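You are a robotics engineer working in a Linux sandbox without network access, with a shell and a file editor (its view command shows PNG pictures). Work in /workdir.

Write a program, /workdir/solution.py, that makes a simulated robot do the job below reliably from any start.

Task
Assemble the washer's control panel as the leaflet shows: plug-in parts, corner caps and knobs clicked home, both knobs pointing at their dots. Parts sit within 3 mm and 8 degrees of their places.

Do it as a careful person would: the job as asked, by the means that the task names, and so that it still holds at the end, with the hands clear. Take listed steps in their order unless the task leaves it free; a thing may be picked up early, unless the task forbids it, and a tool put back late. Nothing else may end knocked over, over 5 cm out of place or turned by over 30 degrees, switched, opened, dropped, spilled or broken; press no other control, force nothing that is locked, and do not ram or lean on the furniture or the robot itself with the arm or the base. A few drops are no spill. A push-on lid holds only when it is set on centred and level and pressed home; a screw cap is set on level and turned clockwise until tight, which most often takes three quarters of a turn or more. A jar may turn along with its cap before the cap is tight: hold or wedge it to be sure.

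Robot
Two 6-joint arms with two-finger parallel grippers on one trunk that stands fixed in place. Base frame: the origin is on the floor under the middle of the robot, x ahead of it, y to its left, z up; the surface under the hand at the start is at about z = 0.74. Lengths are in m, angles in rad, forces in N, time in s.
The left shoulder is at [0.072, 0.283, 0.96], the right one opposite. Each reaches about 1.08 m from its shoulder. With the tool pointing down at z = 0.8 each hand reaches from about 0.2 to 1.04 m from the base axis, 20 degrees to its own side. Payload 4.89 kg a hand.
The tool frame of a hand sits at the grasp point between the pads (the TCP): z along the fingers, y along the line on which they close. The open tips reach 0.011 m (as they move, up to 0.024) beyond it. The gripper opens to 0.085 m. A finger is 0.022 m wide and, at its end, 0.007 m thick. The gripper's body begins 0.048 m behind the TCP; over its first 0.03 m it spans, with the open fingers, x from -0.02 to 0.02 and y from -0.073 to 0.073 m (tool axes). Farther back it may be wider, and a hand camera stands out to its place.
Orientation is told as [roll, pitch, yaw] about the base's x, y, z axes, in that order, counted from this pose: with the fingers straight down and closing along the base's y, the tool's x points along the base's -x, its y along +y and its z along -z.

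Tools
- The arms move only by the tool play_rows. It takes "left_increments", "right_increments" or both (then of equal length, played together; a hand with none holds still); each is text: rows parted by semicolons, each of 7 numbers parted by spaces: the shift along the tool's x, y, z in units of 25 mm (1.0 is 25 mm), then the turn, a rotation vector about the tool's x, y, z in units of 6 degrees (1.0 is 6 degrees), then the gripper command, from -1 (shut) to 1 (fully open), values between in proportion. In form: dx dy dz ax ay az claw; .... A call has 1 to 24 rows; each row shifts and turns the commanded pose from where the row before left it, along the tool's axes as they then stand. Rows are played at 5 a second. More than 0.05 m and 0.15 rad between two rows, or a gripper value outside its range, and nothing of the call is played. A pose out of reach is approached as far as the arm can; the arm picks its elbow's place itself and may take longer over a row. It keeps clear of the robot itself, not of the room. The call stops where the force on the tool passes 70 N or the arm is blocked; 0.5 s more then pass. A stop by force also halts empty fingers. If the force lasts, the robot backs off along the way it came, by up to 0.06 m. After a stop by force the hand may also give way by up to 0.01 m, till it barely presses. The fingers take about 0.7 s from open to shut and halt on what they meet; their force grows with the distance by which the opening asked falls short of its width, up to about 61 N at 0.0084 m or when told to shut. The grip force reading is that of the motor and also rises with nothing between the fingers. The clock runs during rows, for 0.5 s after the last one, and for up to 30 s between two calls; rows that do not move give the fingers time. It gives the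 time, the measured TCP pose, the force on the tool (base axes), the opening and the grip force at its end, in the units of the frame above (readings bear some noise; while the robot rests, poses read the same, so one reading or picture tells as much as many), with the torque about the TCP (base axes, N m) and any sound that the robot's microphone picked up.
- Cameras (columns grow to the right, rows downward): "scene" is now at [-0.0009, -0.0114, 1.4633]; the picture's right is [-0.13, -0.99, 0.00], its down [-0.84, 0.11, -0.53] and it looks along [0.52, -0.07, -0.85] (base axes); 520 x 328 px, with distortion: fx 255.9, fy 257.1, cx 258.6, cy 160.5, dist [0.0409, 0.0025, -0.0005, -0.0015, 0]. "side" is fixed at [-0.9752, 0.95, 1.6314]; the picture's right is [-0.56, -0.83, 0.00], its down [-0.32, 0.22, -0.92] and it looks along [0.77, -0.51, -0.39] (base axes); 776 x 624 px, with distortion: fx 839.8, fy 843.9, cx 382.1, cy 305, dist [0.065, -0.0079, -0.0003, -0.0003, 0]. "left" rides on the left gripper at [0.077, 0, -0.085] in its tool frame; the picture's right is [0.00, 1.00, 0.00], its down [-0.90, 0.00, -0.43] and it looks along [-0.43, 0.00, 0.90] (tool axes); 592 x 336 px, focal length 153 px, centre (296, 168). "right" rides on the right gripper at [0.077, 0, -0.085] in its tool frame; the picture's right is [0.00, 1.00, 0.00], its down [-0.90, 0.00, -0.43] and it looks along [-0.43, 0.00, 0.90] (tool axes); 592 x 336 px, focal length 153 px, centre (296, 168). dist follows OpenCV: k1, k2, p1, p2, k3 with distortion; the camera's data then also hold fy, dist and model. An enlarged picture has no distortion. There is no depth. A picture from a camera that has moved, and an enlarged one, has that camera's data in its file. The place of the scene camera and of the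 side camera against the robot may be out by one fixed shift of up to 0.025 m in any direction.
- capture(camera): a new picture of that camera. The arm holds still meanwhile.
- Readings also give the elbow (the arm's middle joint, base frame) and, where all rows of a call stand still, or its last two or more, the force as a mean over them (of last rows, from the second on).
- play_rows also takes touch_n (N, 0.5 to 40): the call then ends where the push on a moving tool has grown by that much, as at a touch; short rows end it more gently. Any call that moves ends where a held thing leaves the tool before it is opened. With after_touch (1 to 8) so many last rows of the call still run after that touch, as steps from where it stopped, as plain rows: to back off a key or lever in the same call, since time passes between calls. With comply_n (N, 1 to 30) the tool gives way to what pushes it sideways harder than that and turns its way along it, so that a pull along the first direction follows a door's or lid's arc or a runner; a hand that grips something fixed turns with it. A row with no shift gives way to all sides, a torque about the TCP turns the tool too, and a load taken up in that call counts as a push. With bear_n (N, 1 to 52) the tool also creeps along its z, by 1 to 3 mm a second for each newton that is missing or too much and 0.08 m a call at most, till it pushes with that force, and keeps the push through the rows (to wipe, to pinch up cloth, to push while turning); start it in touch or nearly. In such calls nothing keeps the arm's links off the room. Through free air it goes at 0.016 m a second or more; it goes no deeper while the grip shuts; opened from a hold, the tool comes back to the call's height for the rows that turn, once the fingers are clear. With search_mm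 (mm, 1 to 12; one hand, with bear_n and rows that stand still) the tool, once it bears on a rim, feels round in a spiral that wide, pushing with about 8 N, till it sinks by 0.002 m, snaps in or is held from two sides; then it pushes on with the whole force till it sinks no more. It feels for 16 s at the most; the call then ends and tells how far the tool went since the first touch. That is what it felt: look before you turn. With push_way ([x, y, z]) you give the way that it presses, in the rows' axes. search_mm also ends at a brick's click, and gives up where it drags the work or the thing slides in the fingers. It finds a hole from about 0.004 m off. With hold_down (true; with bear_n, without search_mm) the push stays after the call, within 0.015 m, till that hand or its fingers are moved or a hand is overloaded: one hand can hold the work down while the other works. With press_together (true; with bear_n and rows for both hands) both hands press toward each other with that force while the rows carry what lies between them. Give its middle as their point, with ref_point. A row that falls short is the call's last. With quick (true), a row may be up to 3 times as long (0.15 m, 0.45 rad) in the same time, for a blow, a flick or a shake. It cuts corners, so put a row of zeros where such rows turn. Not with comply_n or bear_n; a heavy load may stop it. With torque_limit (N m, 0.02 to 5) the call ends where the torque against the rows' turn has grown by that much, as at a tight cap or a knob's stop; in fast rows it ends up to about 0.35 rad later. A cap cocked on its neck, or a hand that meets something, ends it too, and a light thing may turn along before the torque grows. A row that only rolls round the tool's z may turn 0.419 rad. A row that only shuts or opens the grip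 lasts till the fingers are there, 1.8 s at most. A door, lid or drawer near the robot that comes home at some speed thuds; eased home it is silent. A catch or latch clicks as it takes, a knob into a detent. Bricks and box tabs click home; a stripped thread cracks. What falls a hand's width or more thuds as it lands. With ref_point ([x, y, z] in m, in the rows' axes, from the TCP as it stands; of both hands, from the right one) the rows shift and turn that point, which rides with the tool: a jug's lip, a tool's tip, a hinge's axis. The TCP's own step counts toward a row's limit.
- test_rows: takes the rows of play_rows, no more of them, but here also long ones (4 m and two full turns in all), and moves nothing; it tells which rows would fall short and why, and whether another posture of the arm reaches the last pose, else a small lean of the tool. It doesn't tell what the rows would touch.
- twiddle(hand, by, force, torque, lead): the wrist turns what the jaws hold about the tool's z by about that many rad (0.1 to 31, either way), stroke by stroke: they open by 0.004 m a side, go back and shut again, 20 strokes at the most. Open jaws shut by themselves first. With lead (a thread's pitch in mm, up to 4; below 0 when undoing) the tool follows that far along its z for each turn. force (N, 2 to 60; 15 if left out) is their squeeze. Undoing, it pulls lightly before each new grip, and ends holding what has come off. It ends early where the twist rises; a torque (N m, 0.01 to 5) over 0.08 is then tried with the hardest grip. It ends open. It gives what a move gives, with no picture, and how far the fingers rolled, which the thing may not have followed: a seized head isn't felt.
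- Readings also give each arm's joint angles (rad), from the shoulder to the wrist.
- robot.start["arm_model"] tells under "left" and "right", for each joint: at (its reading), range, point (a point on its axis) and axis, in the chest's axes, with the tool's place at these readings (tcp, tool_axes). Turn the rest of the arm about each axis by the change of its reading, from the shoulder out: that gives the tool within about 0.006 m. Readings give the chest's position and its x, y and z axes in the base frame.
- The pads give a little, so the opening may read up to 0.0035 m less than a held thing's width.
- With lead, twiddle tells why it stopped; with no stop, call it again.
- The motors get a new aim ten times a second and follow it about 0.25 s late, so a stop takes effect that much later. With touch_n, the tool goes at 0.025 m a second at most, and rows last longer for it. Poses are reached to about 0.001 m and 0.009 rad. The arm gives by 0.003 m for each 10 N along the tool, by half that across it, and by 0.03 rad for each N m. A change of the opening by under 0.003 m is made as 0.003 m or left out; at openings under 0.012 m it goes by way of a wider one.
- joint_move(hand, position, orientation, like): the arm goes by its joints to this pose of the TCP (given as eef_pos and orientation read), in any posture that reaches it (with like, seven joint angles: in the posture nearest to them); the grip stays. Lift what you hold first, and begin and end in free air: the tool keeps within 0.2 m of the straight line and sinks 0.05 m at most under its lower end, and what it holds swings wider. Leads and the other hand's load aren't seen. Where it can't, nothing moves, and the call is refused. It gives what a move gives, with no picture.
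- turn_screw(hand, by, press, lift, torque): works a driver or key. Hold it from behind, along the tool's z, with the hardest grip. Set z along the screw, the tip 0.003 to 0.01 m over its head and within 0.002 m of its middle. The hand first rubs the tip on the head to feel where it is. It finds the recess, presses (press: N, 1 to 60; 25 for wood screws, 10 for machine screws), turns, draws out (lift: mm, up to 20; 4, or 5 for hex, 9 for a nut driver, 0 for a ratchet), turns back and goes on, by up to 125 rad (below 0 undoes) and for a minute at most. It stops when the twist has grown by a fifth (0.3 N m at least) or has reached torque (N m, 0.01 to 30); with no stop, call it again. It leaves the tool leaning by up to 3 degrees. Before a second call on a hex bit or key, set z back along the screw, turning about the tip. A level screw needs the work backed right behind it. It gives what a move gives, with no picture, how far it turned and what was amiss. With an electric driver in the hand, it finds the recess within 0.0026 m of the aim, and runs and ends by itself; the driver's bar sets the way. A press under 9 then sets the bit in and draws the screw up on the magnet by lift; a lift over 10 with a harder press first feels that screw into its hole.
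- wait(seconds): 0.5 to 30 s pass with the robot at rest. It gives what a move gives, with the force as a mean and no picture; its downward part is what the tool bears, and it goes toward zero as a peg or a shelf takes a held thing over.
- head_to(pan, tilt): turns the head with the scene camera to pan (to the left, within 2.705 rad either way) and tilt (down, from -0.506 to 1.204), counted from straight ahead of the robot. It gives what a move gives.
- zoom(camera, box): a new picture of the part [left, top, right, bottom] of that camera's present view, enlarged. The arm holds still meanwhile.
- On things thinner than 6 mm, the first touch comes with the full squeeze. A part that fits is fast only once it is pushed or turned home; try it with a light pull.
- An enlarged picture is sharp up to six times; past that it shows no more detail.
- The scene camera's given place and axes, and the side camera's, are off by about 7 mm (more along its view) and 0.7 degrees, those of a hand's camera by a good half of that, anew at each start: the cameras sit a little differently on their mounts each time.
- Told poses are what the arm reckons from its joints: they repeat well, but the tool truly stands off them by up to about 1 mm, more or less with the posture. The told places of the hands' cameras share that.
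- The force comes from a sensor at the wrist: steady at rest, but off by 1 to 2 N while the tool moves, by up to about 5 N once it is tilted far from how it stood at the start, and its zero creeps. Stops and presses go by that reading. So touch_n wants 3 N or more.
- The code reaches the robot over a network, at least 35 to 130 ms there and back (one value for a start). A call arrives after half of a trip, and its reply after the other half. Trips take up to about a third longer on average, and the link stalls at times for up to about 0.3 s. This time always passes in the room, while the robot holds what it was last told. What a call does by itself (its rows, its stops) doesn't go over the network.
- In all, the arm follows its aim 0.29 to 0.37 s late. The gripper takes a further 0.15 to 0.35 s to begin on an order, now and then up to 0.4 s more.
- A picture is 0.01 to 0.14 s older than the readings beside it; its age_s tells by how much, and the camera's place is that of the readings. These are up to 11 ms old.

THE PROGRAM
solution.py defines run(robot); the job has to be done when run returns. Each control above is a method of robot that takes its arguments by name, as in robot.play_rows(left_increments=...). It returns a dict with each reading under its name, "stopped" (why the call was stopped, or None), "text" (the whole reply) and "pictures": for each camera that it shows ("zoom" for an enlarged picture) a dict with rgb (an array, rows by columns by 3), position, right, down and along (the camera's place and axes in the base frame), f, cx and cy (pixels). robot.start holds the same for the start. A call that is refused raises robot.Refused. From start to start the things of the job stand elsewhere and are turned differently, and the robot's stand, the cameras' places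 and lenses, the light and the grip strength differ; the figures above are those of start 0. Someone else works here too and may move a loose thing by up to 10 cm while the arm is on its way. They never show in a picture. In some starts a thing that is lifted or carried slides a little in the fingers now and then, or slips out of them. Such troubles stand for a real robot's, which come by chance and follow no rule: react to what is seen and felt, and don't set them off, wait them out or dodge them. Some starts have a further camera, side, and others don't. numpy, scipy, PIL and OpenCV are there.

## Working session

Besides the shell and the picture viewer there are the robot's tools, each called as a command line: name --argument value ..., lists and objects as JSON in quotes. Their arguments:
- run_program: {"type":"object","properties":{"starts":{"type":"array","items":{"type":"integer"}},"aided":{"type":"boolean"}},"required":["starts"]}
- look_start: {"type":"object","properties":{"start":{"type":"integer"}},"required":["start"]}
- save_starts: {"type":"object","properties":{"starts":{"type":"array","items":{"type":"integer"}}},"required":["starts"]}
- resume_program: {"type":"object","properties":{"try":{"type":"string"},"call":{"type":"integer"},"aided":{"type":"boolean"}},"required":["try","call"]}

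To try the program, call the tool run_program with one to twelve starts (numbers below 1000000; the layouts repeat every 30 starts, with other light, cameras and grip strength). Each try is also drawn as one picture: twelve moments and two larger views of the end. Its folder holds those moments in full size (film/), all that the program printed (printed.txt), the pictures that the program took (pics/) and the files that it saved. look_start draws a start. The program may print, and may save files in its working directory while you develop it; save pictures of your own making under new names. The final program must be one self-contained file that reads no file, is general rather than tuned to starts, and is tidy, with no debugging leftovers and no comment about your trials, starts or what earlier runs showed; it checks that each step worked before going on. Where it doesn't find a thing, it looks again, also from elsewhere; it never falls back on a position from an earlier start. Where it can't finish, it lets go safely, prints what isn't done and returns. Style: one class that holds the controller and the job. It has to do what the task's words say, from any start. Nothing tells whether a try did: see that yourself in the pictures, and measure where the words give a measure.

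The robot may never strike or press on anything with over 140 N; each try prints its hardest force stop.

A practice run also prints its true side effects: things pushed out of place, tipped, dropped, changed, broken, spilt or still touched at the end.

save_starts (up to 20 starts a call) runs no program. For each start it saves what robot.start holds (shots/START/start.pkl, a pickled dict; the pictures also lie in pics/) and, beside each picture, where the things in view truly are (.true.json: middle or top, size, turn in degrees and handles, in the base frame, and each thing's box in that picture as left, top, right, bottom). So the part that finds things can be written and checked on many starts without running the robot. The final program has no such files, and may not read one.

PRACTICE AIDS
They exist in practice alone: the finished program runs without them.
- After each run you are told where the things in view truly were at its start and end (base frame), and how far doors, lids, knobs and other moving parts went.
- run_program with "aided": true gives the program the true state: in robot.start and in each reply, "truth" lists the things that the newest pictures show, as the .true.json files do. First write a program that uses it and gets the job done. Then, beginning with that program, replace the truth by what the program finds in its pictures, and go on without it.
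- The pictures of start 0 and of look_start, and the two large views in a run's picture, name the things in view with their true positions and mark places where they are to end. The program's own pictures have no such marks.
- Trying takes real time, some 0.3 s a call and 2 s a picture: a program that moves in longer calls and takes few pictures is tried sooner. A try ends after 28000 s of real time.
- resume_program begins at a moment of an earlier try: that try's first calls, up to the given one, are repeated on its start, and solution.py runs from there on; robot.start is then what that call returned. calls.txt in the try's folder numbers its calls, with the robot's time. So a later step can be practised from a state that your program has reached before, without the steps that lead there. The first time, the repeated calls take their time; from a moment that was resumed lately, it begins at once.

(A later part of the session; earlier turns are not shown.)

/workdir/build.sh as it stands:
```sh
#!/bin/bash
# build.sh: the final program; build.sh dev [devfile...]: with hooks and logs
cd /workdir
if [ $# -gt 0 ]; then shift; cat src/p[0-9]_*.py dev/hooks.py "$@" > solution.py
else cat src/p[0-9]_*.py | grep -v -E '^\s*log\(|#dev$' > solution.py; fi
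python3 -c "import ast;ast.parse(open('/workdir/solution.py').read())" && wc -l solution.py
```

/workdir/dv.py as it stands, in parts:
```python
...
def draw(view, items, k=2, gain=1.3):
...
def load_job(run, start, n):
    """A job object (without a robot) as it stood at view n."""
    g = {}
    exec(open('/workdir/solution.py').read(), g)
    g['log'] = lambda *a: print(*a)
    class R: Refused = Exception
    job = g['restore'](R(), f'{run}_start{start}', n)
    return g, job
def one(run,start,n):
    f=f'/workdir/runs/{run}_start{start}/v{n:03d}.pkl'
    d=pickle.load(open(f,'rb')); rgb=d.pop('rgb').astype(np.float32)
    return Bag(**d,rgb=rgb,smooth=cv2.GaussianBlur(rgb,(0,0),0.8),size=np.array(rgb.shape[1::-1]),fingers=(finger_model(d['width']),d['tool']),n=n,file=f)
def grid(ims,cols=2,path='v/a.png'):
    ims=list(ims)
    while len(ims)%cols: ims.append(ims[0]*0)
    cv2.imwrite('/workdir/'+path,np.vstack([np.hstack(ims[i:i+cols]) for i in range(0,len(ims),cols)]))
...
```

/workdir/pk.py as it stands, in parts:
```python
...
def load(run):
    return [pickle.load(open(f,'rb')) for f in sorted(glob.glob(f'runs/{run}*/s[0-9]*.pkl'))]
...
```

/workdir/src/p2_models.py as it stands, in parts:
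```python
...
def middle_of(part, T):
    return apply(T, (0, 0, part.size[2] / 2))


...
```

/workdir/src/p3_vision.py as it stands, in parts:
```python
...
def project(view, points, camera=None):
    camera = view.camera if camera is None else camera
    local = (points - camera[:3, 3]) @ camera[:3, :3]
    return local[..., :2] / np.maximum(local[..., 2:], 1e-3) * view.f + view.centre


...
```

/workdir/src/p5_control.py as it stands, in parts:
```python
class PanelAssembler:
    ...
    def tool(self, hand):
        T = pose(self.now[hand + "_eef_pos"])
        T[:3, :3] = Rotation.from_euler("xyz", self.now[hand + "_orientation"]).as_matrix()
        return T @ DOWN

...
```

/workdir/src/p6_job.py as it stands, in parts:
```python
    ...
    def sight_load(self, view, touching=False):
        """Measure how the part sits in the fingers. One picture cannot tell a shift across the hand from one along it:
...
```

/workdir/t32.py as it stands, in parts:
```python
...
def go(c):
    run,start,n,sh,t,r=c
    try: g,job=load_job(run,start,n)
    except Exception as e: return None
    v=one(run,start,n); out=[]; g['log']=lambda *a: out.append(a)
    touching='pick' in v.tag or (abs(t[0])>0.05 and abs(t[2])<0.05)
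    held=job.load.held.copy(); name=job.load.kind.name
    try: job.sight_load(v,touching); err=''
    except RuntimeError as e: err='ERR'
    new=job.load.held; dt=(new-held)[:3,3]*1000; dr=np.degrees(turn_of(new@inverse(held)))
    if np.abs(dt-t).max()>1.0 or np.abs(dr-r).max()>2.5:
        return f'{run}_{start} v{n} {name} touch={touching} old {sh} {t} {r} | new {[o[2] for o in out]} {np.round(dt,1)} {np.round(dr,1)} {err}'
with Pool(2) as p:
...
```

```bash
cd /workdir && sed -i 's/\[o\[2\] for o in out\]/[o[2] for o in out if len(o)>2]/' t32.py && timeout 560 python3 t32.py
```

```text
94
029_91 v122 display touch=False old [0.21, 0.21, 0.12] [ 0. 0.1 -0.2] [-0.1 -0.1 -0. ] | new [[0.21, 0.21, 0.12, 0.21]] [0. 0.4 1.9] [-0. 1.1 -0.8] 
029_91 v147 display touch=False old [0.22, 0.22, 0.11] [-0. -0.1 -0.3] [ 0.1 -0.2 0.1] | new [[0.22, 0.22, 0.11, 0.22]] [0. 0.3 1.5] [ 0. 0.8 -0.7] 
029_91 v166 display touch=False old [0.22, 0.22, 0.13] [-0. 0.1 -0.2] [-0.1 -0.2 0. ] | new [[0.22, 0.22, 0.13, 0.22]] [-0. 0.4 1.5] [-0. 0.8 -0.8] 
029_91 v185 display touch=False old [0.21, 0.21, 0.13] [ 0. 0.4 -0.1] [-0.7 -0.1 -0.1] | new [[0.21, 0.21, 0.13, 0.21]] [0. 0.7 1.5] [-0.5 0.9 -0.9] 
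029_91 v204 display touch=False old [0.21, 0.21, 0.16] [-0. -0.2 -0.2] [ 0.3 -0.1 0.1] | new [[0.21, 0.21, 0.16, 0.21]] [-0. 0.2 1.6] [ 0.3 0.9 -0.6] 
029_91 v221 display touch=False old [0.21, 0.21, 0.1] [ 0. 0.1 -0.5] [-0. -0.5 -0.1] | new [[0.21, 0.21, 0.1, 0.21]] [0. 0. 2.9] [0.4 1.7 0.3] 
029_91 v252 display touch=False old [0.21, 0.21, 0.11] [ 0. 0.1 -0.2] [-0.1 -0.2 0. ] | new [[0.21, 0.21, 0.11, 0.21]] [0. 0.4 1.7] [-0. 1. -0.8] 
029_91 v271 display touch=False old [0.21, 0.21, 0.11] [ 0. -0. -0.2] [ 0.1 -0.2 0. ] | new [[0.21, 0.21, 0.11, 0.22]] [0. 0.3 1.3] [ 0. 0.7 -0.7] 
029_91 v290 display touch=False old [0.2, 0.21, 0.11] [ 0. 0.2 -0.3] [-0.3 -0.2 -0. ] | new [[0.2, 0.21, 0.11, 0.2]] [0. 0.5 1.7] [-0.2 1. -0.9] 
029_91 v309 display touch=False old [0.23, 0.23, 0.09] [ 0. -0.2 -0.2] [ 0.3 -0.2 0.1] | new [[0.23, 0.23, 0.09, 0.23]] [0. 0.2 1.3] [ 0.2 0.7 -0.7] 
031_106 v38 yellow relay touch=False old [0.6, 0.69, 0.69] [-0. -0.3 9. ] [ 0.5 6. -0.1] | new [[0.6, 0.69, 0.69, 0.19]] [-0. 0.1 6.4] [-0.3 -1.3 -0.2] 
031_91 v141 display touch=False old [0.18, 0.07, 0.09] [ 0. 0. -1.] [-0.2 -0.6 0.1] | new [[0.18, 0.07, 0.09, 0.18]] [-0. 0.5 0.7] [-0.3 0.5 -0.7] 
038_131 v36 yellow relay touch=False old [0.69, 0.77, 0.28] [-0. -0. 3.6] [0.1 2.4 0.1] | new [[0.69, 0.77, 0.28, 0.69]] [-0. -0. 2.9] [ 0. -0.4 0. ] 
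038_134 v78 orange relay touch=False old [0.27, 0.32, 0.21] [ 0. 0. -2.5] [ -1.2 -12.4 -0.5] | new [[0.27, 0.32, 0.21, 0.09]] [0. 0.1 0.1] [-0.6 -0.1 -0.2] 
038_134 v204 display touch=False old [0.29, 0.29, 0.15] [ 0. -0.1 -0.1] [ 0.1 -0.1 0. ] | new [[0.29, 0.29, 0.15, 0.3]] [ 0. -0.5 0.9] [0.4 0.4 0.7] 
038_134 v205 display touch=False old [0.28, 0.09, 0.14] [ 0. 0.4 -1.1] [-0.3 -0.6 -0.7] | new [[0.28, 0.09, 0.14, 0.28]] [0. 0.1 0.1] [-0.2 0. 0. ] 
039_151 v149 display touch=False old [0.28, 0.28, 0.13] [ 0. -0.1 -0.1] [ 0.2 -0.1 0.1] | new [[0.28, 0.28, 0.13, 0.28]] [ 0. -0.3 2. ] [0.1 1.2 0.5] 
039_152 v79 blue relay touch=False old [0.32, 0.41, 0.39] [0. 0.7 8. ] [-0.8 7.3 0.2] | new [[0.32, 0.41, 0.39, 0.33]] [0. 1.1 0.1] [-0.3 -3.4 1.2] 
039_152 v80 blue relay touch=False old [0.21, 0.03, 0.1] [ 0. 0.9 -6.1] [ 0.7 -6.5 1.2] | new [[0.21, 0.03, 0.1, 0.28], [0.34, 0.32, 0.04]] [-3. 0.5 0. ] [ 0.4 -4.5 1. ] 
039_152 v81 blue relay touch=False old [0.28, 0.35, 0.35] [-0. 1. 8.] [-0.1 8.7 -1.3] | new [[0.28, 0.35, 0.35, 0.3]] [ 0. 0.3 -1. ] [ 0.3 -4. 0.2] 
039_152 v82 blue relay touch=False old [0.06, 0.07, 0.13] [-0. -0.7 11.5] [-0.2 1.4 -0.9] | new [[0.06, 0.07, 0.13, 0.3], [0.04, 0.32, 0.1]] [-2.9 0.1 0. ] [-0.4 3.9 -0.6] 
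039_154 v254 corner cap touch=False old [0.28, 0.12, 0.18] [-0. 0.1 -6.2] [ 0.2 -15.1 -0. ] | new [[0.28, 0.12, 0.18, 0.47], [0.29, 0.55, 0.12]] [-2.7 0.1 0. ] [0.2 1.8 0. ] 
039_154 v256 corner cap touch=False old [0.19, 0.23, 0.18] [-0. -0.1 -0.5] [-0.2 -8.5 0. ] | new [[0.19, 0.23, 0.18, 0.57]] [ 0. -0.1 1.1] [-0.2 14.2 -0. ] 
039_154 v261 corner cap touch=False old [0.16, 0.25, 0.07] [-0. 0.1 4.1] [-0.2 8.7 -0. ] | new [[0.16, 0.25, 0.07, 0.21], [0.16, 0.16, 0.16]] [0. 0. 0.] [-0. 0. 0.] ERR
039_154 v262 corner cap touch=False old [0.31, 0.15, 0.11] [ 0. -0. -4.1] [-0.2 -8.7 0. ] | new [[0.31, 0.15, 0.11, 0.28], [0.31, 0.18, 0.12]] [-2.6 0. 0. ] [ 0.1 -8.7 -0. ] 
039_154 v266 corner cap touch=False old [0.16, 0.16, 0.11] [-0. 0.1 1.6] [0. 3.5 0. ] | new [[0.16, 0.16, 0.11, 0.16]] [0. 0. 0.] [0. 0. 0.] ERR
```

```bash
cd /workdir && sed -n 116,131p runs/039_start152/log.txt | sed -e 's/  */ /g' | cut -c1-170; cat > t33.py <<'EOF'
from dv import *
ims=[]; held=None
for n in (76,77,79,80,81,82):
    g,job=load_job('039','152',n); v=one('039','152',n)
    if held is not None: job.load.held=held
    try: job.sight_load(v,'pick' in v.tag)
    except RuntimeError as e: print(e)
    held=job.load.held; part=job.load.kind; T=v.tool@held
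    c=project(v,middle_of(part,T)[None])[0]
    a=np.vstack([cv2.getRectSubPix(draw(v,it,k=1,gain=1.5),(300,300),(float(c[0]),float(c[1]))) for it in ([],[(part.model,T,[])])])
    cv2.putText(a,str(n),(3,16),0,0.6,(0,255,255),2); ims.append(a)
grid(ims,6)
EOF
python3 t33.py
```

```text
 344.9 c212 mark 74 0.97 0.373
 344.9 c212 PLAN blue relay plumb left [586. -60. 740.] [ 0. 0. 27.6] -> [486.2 -67.6 752.3] [ 0. 0. -77.2] score 10.9 w 17.0 +9.0
 348.6 c214 pick 75 1.0 232 [-0. -0.3 0. ] [ 0. 0. -0.2] 0.0269
 352.2 c216 down [-0.1 0.1 -0.2] [-0.1 0.1 0.1]
 353.9 c217 gripped 0.0168 57.7 [-0.4, 0.0, 0.6]
 353.9 c218 load 76 [0.74, 0.74, 0.74] 252 [ 0.2 -0. 0. ] [-0.4 0.3 -0.2]
 353.9 c218 route 0.0 0.0
 358.4 c220 load 77 [0.8, 0.8, 0.81] 248 [-0. 0.1 -0. ] [-0.2 0.2 -0.2]
 358.4 c221 board 78 0.82 846 [ 0. -0.2 0. ] [0. 0. 0.]
 359.9 c223 load 79 [0.32, 0.41, 0.39] 225 [0. 0.7 8. ] [-0.8 7.3 0.2]
 359.9 c223 board 79 0.48 492 [ 0. -0.1 0. ] [ 0. 0. -0.]
 359.9 c223 off [0.3 0.4 3.6] [ 0.5 7.4 -0.1]
 361.5 c225 load 80 [0.21, 0.03, 0.1] 168 [ 0. 0.9 -6.1] [ 0.7 -6.5 1.2]
 361.5 c225 bare 0.33
 361.5 c225 board 80 0.46 666 [0. 0.1 0. ] [0. 0. 0.]
 361.5 c225 off [ 5.4 0.6 18.1] [-0.6 -7. -1.4]
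load 76 [0.74, 0.74, 0.74] 252 [ 0.2 -0.   0. ] [-0.4  0.3 -0.2]
load 77 [0.8, 0.8, 0.81, 0.48] 248 [-0.   0.1 -0. ] [-0.2  0.2 -0.2]
load 79 [0.32, 0.41, 0.39, 0.33] 233 [ 0.   1.1 -0.1] [-0.4 -4.7  1. ]
  bare 0.46
load 80 [0.21, 0.18, 0.13, 0.27] 116 [ 0.   1.2 -8.9] [ 0.6 -3.8 -0.3]
load 80 [0.21, 0.32, 0.17] 101 [-4.8  0.5  0. ] [ 0.4 -0.3 -0.4]
  bare 0.07
load 81 [0.12, 0.19, 0.35, 0.06] 156 [ 0.   1.4 15.2] [-0.6 10.5 -0.8]
load 82 [0.24, 0.07, 0.14, 0.32] 154 [ 0.  -0.  -1.5] [-0.2  8.8 -0.5]
  bare 0.24
```

View /workdir/v/a.png

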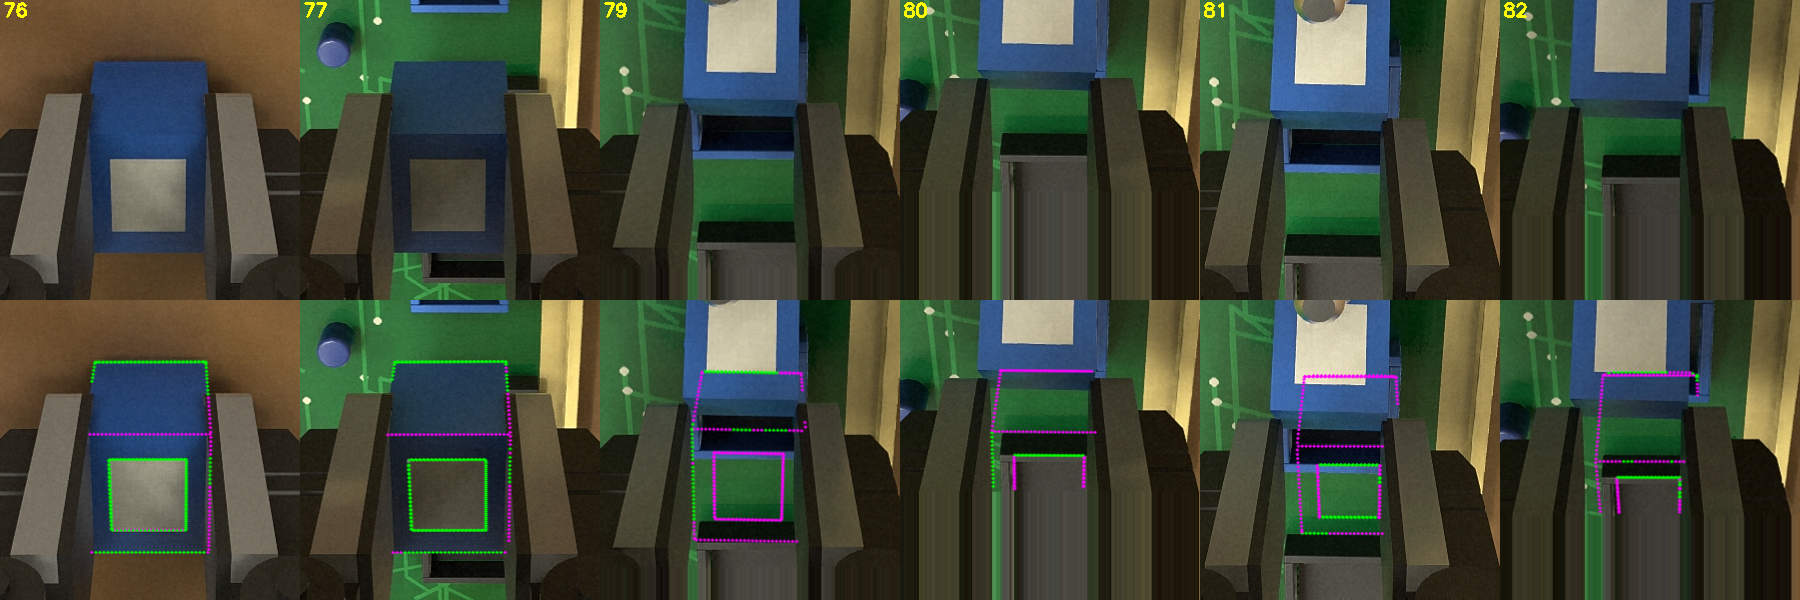

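```bash
cd /workdir && ./build.sh && awk 'length>120' solution.py; python3 lint.py; grep -n "log(\|#dev\|open(\|pickle\|traceback\|show(" solution.py; cat src/p3_vision.py | grep -v -E '^\s*log\(|#dev$' | sed -n '1,74p;128,157p;190,247p;293,473p'
```

```text
1758 solution.py
unused method __init__
unread fields []
337:    return np.log(np.asarray(rgb, np.float32) + 10.0) @ mix.T
563:    return np.hypot(colour, np.log(blob.area / usual_area(part)) / 0.35)


# ---------------------------------------------------------------- predicting what a camera sees


def project(view, points, camera=None):
    camera = view.camera if camera is None else camera
    local = (points - camera[:3, 3]) @ camera[:3, :3]
    return local[..., :2] / np.maximum(local[..., 2:], 1e-3) * view.f + view.centre


def rays(view, pixels):
    pixels = np.asarray(pixels, float)
    return unit(np.concatenate([(pixels - view.centre) / view.f, np.ones(pixels.shape[:-1] + (1,))], -1)
                @ view.camera[:3, :3].T)


def on_plane(view, pixels, z):
    way, eye = rays(view, pixels), view.camera[:3, 3]
    return eye + way * ((z - eye[2]) / np.minimum(way[..., 2:], -1e-3))


def in_frame(view, pixels, margin=3):
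    return ((pixels >= margin) & (pixels <= view.size - 1 - margin)).all(-1)


def span(body, eye, ways):
    """Where rays enter and leave a convex solid, and through which faces."""
    rate = ways @ body.normals.T
    rate[np.abs(rate) < 1e-9] = 1e-9
    reach = (body.offsets - body.normals @ eye) / rate
    entries, exits = np.where(rate < 0, reach, -np.inf), np.where(rate > 0, reach, np.inf)
    return entries.max(1), exits.min(1), entries.argmax(1), exits.argmin(1)


def cast(scene, eye, ways):
    """Distance, shaded colour and index in scene (-1: the table) of what each ray meets first."""
    depth = np.where(ways[:, 2] < -1e-3, (TABLE_Z - 0.5 * MM - eye[2]) / np.minimum(ways[:, 2], -1e-3), 9.0)
    colour = np.tile(np.array(PAINT["table"], float), (len(ways), 1))
    owner = np.full(len(ways), -1)
    for index, (model, T) in enumerate(scene):
        start, local = apply(inverse(T), eye), ways @ T[:3, :3]
        for body in model:
            to_middle = body.middle - start
            near = np.flatnonzero(to_middle @ to_middle - (local @ to_middle) ** 2 < body.radius ** 2)
            if not len(near):
                continue
            enter, leave, face, _ = span(body, start, local[near])
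            normal = body.normals[face]
            for hole in body.holes:
                first, last, _, wall = span(hole, start, local[near])
                within = (first <= enter + 1e-6) & (enter < last)
                enter = np.where(within, last + 2e-6, enter)
                normal[within] = -hole.normals[wall[within]]
            hit = (enter < leave) & (enter > 0) & (enter < depth[near])
            depth[near[hit]], owner[near[hit]] = enter[hit], index
            colour[near[hit]] = body.colour * (0.6 + 0.4 * (normal[hit] @ T[2, :3]))[:, None]
    return depth, colour, owner


def segments(body, eye):
    """The creases of a solid and, if it is round, the two lines of its outline."""
    facing = body.normals[:-2] @ eye > body.offsets[:-2]
    upright = facing != np.roll(facing, 1) if body.smooth else np.ones(len(facing), bool)
    return (np.vstack([body.lower, body.upper, body.lower[upright]]),
            np.vstack([np.roll(body.lower, -1, 0), np.roll(body.upper, -1, 0), body.upper[upright]]))


def tones(rgb):
    """Colours as two hue values and a weak brightness value, so that shadows count for little."""
    mix = np.array([[0.71, -0.71, 0.0], [0.41, 0.41, -0.82], [0.2, 0.2, 0.2]], np.float32)
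    return np.log(np.asarray(rgb, np.float32) + 10.0) @ mix.T


    offset = steps[3:-3][best] + np.clip((after - before) / (4 * peak - 2 * before - 2 * after + 1e-6), -0.5, 0.5)
    edges.found = pixels + offset[:, None] * edges.normals
    edges.weight = np.clip((score[rows, best] - 0.1) / 0.3, 0.0, 1.0)
    return edges


def misses(edges, T, camera=None):
    return ((project(edges.view, apply(T, edges.points), camera) - edges.found) * edges.normals).sum(1)


def solve(residuals, weight, leeway, scale):
    """Robust least squares from zero; leeway is how far each unknown is expected to be from it."""
    leeway = np.asarray(leeway, float)
    x, free = np.zeros(len(leeway)), np.flatnonzero(leeway > 0)
    for _ in range(2):
        r = residuals(x)
        J = np.array([(residuals(x + 1e-5 * np.eye(len(x))[i]) - r) / 1e-5 for i in free]).T
        step = np.zeros(len(free))
        for _ in range(6):
            w = weight / (1 + ((r + J @ step) / scale) ** 2) ** 2
            step = -np.linalg.solve(J.T @ (J * w[:, None]) + np.diag(leeway[free] ** -2),
                                    J.T @ (w * r) + x[free] * leeway[free] ** -2)
        x[free] += step
    return x


FLAT, FREE = (0.01, 0.01, 0, 0, 0, 0.2), (0.003, 0.003, 0.003, 0.1, 0.1, 0.1)
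SHARE = attrgetter("share")


        pixels = project(view, apply(T, edges.points[some]) + grid[:, None])
        score = sum((sample(slope, pixels) * edges.contrast[some]).sum(2) * edges.normals[some, i]
                    for i, slope in enumerate(slopes))
        score = (np.clip(score / np.minimum(edges.strength[some], 0.6), -0.3, 1.0) * in_frame(view, pixels, 0)).mean(1)
        results.append((score.max(), shift(*grid[score.argmax()]) @ T))
    return sorted(results, key=lambda result: -result[0])


def refit(view, model, T, others, leeway=FLAT):
    """Fit a model that is near the pose T; if it does not settle well, slide it about first."""
    found = fit([view], model, T, others, leeway)
    if found.share < 0.55:
        turns = [nudged(T, np.radians([0, 0, 0, 0, 0, a])) for a in range(-4, 5)]
        again = fit([view], model, sweep(view, model, turns, others, 0.012)[0][1], others, leeway)
        return again if again.share > found.share + 0.05 else found
    return found


# ---------------------------------------------------------------- finding things on the table


def top_view(view, z, pixel=1.5 * MM, reach=0.45):
    """The picture laid out on a level plane: its colours, where they are valid, and each cell's place."""
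    eye = view.camera[:3, 3]
    line = np.arange(-1, 1, pixel / min(reach, 1.2 * (eye[2] - z))) * min(reach, 1.2 * (eye[2] - z))
    places = np.stack(np.meshgrid(eye[0] + line, eye[1] + line, [z], indexing="ij"), -1)[:, :, 0]
    pixels = project(view, places)
    return sample(view.smooth, pixels), in_frame(view, pixels, 1), places


def find_plate(view, thing, z=TABLE_Z):
    """The board or the fascia, with its foot at the height z, by the large patch of its colour."""
    colours, valid, places = top_view(view, z + 0.008, 3 * MM)
    toned = tones(colours)[..., :2]
    table, own = tones(PAINT["table"])[:2], tones(PAINT[thing.paint])[:2]
    mask = valid & (np.linalg.norm(toned - own, axis=2) < np.linalg.norm(toned - table, axis=2))
    mask = cv2.morphologyEx(mask.astype(np.uint8), cv2.MORPH_CLOSE, np.ones((5, 5), np.uint8))
    count, labels = cv2.connectedComponents(cv2.morphologyEx(mask, cv2.MORPH_OPEN, np.ones((5, 5), np.uint8)))
    best = Bag(pose=None, share=0.0)
    for label in range(1, count):
        patch = places[labels == label][:, :2].astype(np.float32)
        (x, y), sides, heading = cv2.minAreaRect(patch)
        if 0.18 < max(sides) < 0.38 and 0.05 < min(sides) < 0.16:
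            heading += 90 * (sides[0] < sides[1])
            poses = [shift(x, y, z) @ spin("z", heading + half + a) for half in (0, 180) for a in range(-6, 7, 2)]
            for _, guess in sweep(view, thing.model, poses, radius=0.012 + abs(0.3 - max(sides)) / 2)[:3]:
                found = fit([view], thing.model, guess, reaches=(5, 3, 3))
                best = found if found.share > best.share and found.count > 100 else best
    return best


def find_leaflet(view, near):
    poses = [shift(*near) @ spin("z", heading) for heading in range(-114, -65, 6)]
    guess = sweep(view, LEAFLET.model, poses, radius=0.2)[0][1]
    guess = sweep(view, LEAFLET.model, [guess @ spin("z", a) for a in range(-6, 7, 2)], radius=0.03)[0][1]
    return fit([view], LEAFLET.model, guess, reaches=(8, 5, 3))


def unlikeness(blob, part):
    """How far a blob's colour and size are from a part's."""
    own = tones(PAINT[part.paint])
    leeway = 0.1 + 0.1 * np.linalg.norm(own[:2])
    colour = np.linalg.norm((blob.tone - own) / (leeway, leeway, 0.2))
    return np.hypot(colour, np.log(blob.area / usual_area(part)) / 0.35)


def postures(view, part, place, others):
    """The ways in which the part may be resting at this place, the best fit first."""
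    flare = np.degrees((np.ptp(part.cloud[:, 0]) - part.size[0]) / 2 / part.size[2])
    sides = [spin("x", 0), spin("x", 180), spin("x", 90 + flare)] + ([] if part.round else [spin("y", 90)])
    fits = []
    for side in sides:
        standing = abs(side[2, 2]) > 0.5
        span_of_turns = 360 / len(part.turns) if standing else 360
        headings = [0] if span_of_turns < 45 else np.arange(0, span_of_turns, 10)
        poses = [resting(part, spin("z", a) @ side, place) for a in headings]
        guesses = sweep(view, part.model, poses, others, max(0.014, 0.85 * part.radius))
        tried = []
        for score, guess in guesses[:8]:
            if score > 0.6 * guesses[0][0] and all(np.trace(T[:3, :3].T @ guess[:3, :3]) < 2.7 for T in tried):
                tried.append(guess)
                fits.append(fit([view], part.model, guess, others, leeway_of(part, guess)))
    return sorted(fits, key=SHARE, reverse=True)


def leeway_of(part, T):
    """How far a part that rests near the pose T may be from it; turns that change nothing are left out."""
    return FLAT[:5] + (FLAT[5] * (len(part.turns) < 12 or abs(T[2, 2]) < 0.9),)


def faces(view, part, T):
    """Whether the camera has a good view of the part's top."""
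    return unit(view.camera[:3, 3] - apply(T, (0, 0, part.size[2]))) @ T[:3, 2] > 0.38


def relocate(view, part, T, others):
    """The fit of a part that rests near T. The display's digits look alike, so its fit may be out by one of them."""
    found = refit(view, part.model, T, others, leeway_of(part, T))
    slips = (-DIGIT_PITCH, DIGIT_PITCH) if part is DISPLAY and faces(view, part, T) else ()
    return max([found] + [fit([view], part.model, found.pose @ shift(x * MM), others) for x in slips], key=SHARE)


def marked(view, part, T):
    """How much the side that T takes for the part's top looks like it; above zero if it does."""
    light, *dark = (tones(sample(view.smooth, project(view, apply(T, points))))[:, 2] for points in part.marks)
    return np.median(light) - np.median(dark) - 0.08 if dark else 0.2 - np.ptp(light)


def shows_top(view, part, T):
    """Whether the part's top is where T has it. A round part that lies on its side may have rolled to any angle."""
    rolls = range(0, 360, 10) if part.round and T[2, 2] < 0.5 else [0]
    return any(marked(view, part, T @ spin("z", angle)) > 0 for angle in rolls)


def pointing(view, T, others):
    """The fit of a knob that stands near T and may point anywhere."""
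    turns = [T @ spin("z", angle) for angle in range(0, 360, 3)]
    scores = ndimage.gaussian_filter1d([marked(view, KNOB, turn) for turn in turns], 2, mode="wrap")
    return fit([view], KNOB.model, turns[scores.argmax()], others, (0.002, 0.002, 0.001, 0, 0, 0.2), (14, 8, 4, 3))


# ---------------------------------------------------------------- portraits of the board and the fascia


def seating(views, part, T, others):
    """The fit of a part that should be in its seat at T, but may stand higher. Portraits of the plate that holds it
    are first lined up by that plate."""
    leeway = FREE
    if part is not FASCIA:
        views = [Bag(**{**vars(view), "camera": views[-1].plate @ inverse(view.plate) @ view.camera}) for view in views]
        leeway = (0.0002, 0.0002, 0.004, 0, 0, leeway_of(part, T)[5])
    fits = [fit(views, part.model, shift(z=z) @ T, others, leeway, (4, 3, 3)) for z in np.linspace(0, part.mouth, 4)]
    return max(fits, key=lambda found: found.share / (0.8 if found is fits[0] else 1))


def novelty(before, after, paint, ground):
    """For each pixel of a plate's later portrait: 1 where something of this paint has come onto the ground, else -1."""
    places = on_plane(after, np.stack(np.meshgrid(*map(np.arange, after.size)), -1), after.plate[2, 3] + 0.015)
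    pixels = project(before, apply(before.plate @ inverse(after.plate), places))
    old = tones(sample(before.smooth, pixels)) * (1, 1, 1.5)
    new = tones(cv2.GaussianBlur(after.rgb, (0, 0), 1.1)) * (1, 1, 1.5)
    new -= np.median(new - old, axis=(0, 1))
    gap = np.linalg.norm(np.maximum(np.maximum(cv2.erode(old, None) - new, new - cv2.dilate(old, None)), 0), axis=2)
    own, other, table = (np.linalg.norm((new - tones(PAINT[name]))[..., :2], axis=2)
                         for name in (paint, ground, "table"))
    evidence = np.clip(gap * (own < np.minimum(other + 0.2, table + 0.1)) / 0.12 - 1, -1, 1)
    return np.float32(np.where(ndimage.binary_fill_holes(evidence > 0) & (evidence <= 0), 1, evidence))


def likeness(view, paint):
    """For each pixel: 1 where it looks more like this paint than like the table and the board, else -1."""
    own, *others = (np.linalg.norm(tones(view.smooth) - tones(PAINT[name]), axis=2)
                    for name in (paint, "table", "pcb", "cream"))
    return np.float32(np.clip((np.min(others, axis=0) - own) / 0.1, -1, 1))


def support(views, points):
    """How strongly the pictures' evidence speaks for something being at each of the points."""
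    pixels = [project(view, points) for view in views]
    return sum(sample(view.evidence, at) * in_frame(view, at, 0) for view, at in zip(views, pixels)) / len(views)


def newcomer(views, plate, part):
    """Where the part has come to lie on or against the plate, or None."""
    step = 3 * MM
    places = apply(plate, np.moveaxis(np.mgrid[-60:61, -28:29, 2:27], 0, -1) * step)
    blur = 0.3 * min(np.median(part.size), 1.3 * part.size.min()) / step
    score = ndimage.gaussian_filter(support(views, places), blur, mode="constant", cval=-1)
    if score.max() < 0.12:
        return None
    patches = ndimage.label(score > 0.5 * score.max())[0]
    return places[patches == patches.flat[score.argmax()]].mean(0)


def crease_field(view, blur):
    """The direction of the picture's edges, as a vector at twice their angle."""
    gx, gy = (cv2.Sobel(tones(view.smooth), cv2.CV_32F, *order) for order in ((1, 0), (0, 1)))
    field = np.dstack([(gy * gy - gx * gx).sum(2), -2 * (gx * gy).sum(2)])
    return cv2.GaussianBlur(field / (np.linalg.norm(field, axis=2, keepdims=True) + 0.08), (0, 0), blur)


def creases(body, spacing):
    """Points along a solid's edges, as rows of: place, direction, and the normals of the two faces that meet there;
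    and which of them lie on the flank of a round solid."""
    sides, count = body.normals[:-2], len(body.lower)
    a = np.vstack([body.lower, body.upper, body.lower])
    run = np.vstack([np.roll(body.lower, -1, 0), np.roll(body.upper, -1, 0), body.upper]) - a
    others = np.vstack([[-UP] * count, [UP] * count, np.roll(sides, 1, 0)])
    length = np.linalg.norm(run, axis=1)
    marks = np.arange(spacing / 2, length.sum(), spacing)
    k = np.searchsorted(length.cumsum(), marks)
    places = a[k] + run[k] * (1 - (length.cumsum()[k] - marks) / length[k])[:, None]
    return np.stack([places, unit(run[k]), np.tile(sides, (3, 1))[k], others[k]], 1), body.smooth & (k >= 2 * count)


def swarm(merit, turns, places, radius, jolts, random):
    """Guessed poses whose best tenth breeds the next round, with ever smaller jolts; gives the best first."""
    for size in jolts:
        kept = np.repeat(np.argsort(-merit(turns.as_matrix(), places, size))[:len(places) // 10], 10)
        jolt = random.normal(0, size, (2, *places.shape)) * (np.arange(len(places)) % 10 > 0)[:, None]
        turns, places = Rotation.from_rotvec(jolt[0] / radius) * turns[kept], places[kept] + 0.7 * jolt[1]
    return np.array([pose(at, turn) for at, turn in zip(places[::10], turns[::10].as_rotvec())])


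def tumble_search(part, middle, portraits, views, random):
    """Likely poses of a part that may lie any way up (the fascia: face up) near this middle: those that fill what is
    new in the portraits and have their edges where the views show edges."""
    bodies = thicker_than(2.5 * MM, part.model)
    centre, spread = bounds(bodies).mean(0), max(4 * MM, 0.2 * part.radius)
    edges, flank = map(np.concatenate, zip(*(creases(body, 0.3 * part.radius) for body in bodies)))
    edges[:, 0] -= centre
    inside = 0.85 * (random.permutation(part.cloud)[:80] - centre)

    def merit(R, places, blur):
        points, ways, *normals = edges.transpose(1, 0, 2)[:, None] @ R.transpose(0, 2, 1)
        points, filling = points + places[:, None], inside @ R.transpose(0, 2, 1) + places[:, None]
        score = 0.3 * len(views) * support(portraits, filling).mean(1)
        for view in views:
            eye, pixels = view.camera[:3, 3], project(view, points)
            one, other = ((normal * (eye - points)).sum(2) > 0 for normal in normals)
            shown = (one != other) | (one & ~flank)
            x, y = np.moveaxis(unit(project(view, points + MM * ways) - pixels), 2, 0)
            sigma = blur * view.f / np.linalg.norm(middle - eye)
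            field = sample(crease_field(view, sigma), pixels) * (1 + sigma / 2)
            score += ((field[..., 0] * (x * x - y * y) + field[..., 1] * 2 * x * y) * shown).sum(1) / shown.sum(1)
        return score

    turns = Rotation.from_quat(random.normal(size=(3000, 4)) * ((0.1, 0.1, 1, 1) if part is FASCIA else 1))
    best = swarm(merit, turns, random.normal(middle, spread, (3000, 3)), part.radius,
                 np.geomspace(0.7 * spread, 0.1 * spread, 14), random)[0]
    flips = Rotation.create_group("C2" if part is FASCIA else "D2" if part.round else "O").as_rotvec()
    return [best @ pose(turn=flip) @ shift(*-centre) for flip in flips]


def scatter(part, middle, random):
    """Poses of a part near this middle, turned every way."""
    turns = Rotation.from_quat(random.normal(size=(400, 4))).as_rotvec()
    return [pose(random.normal(middle, 2 * MM), turn) @ shift(z=-part.size[2] / 2) for turn in turns]
```

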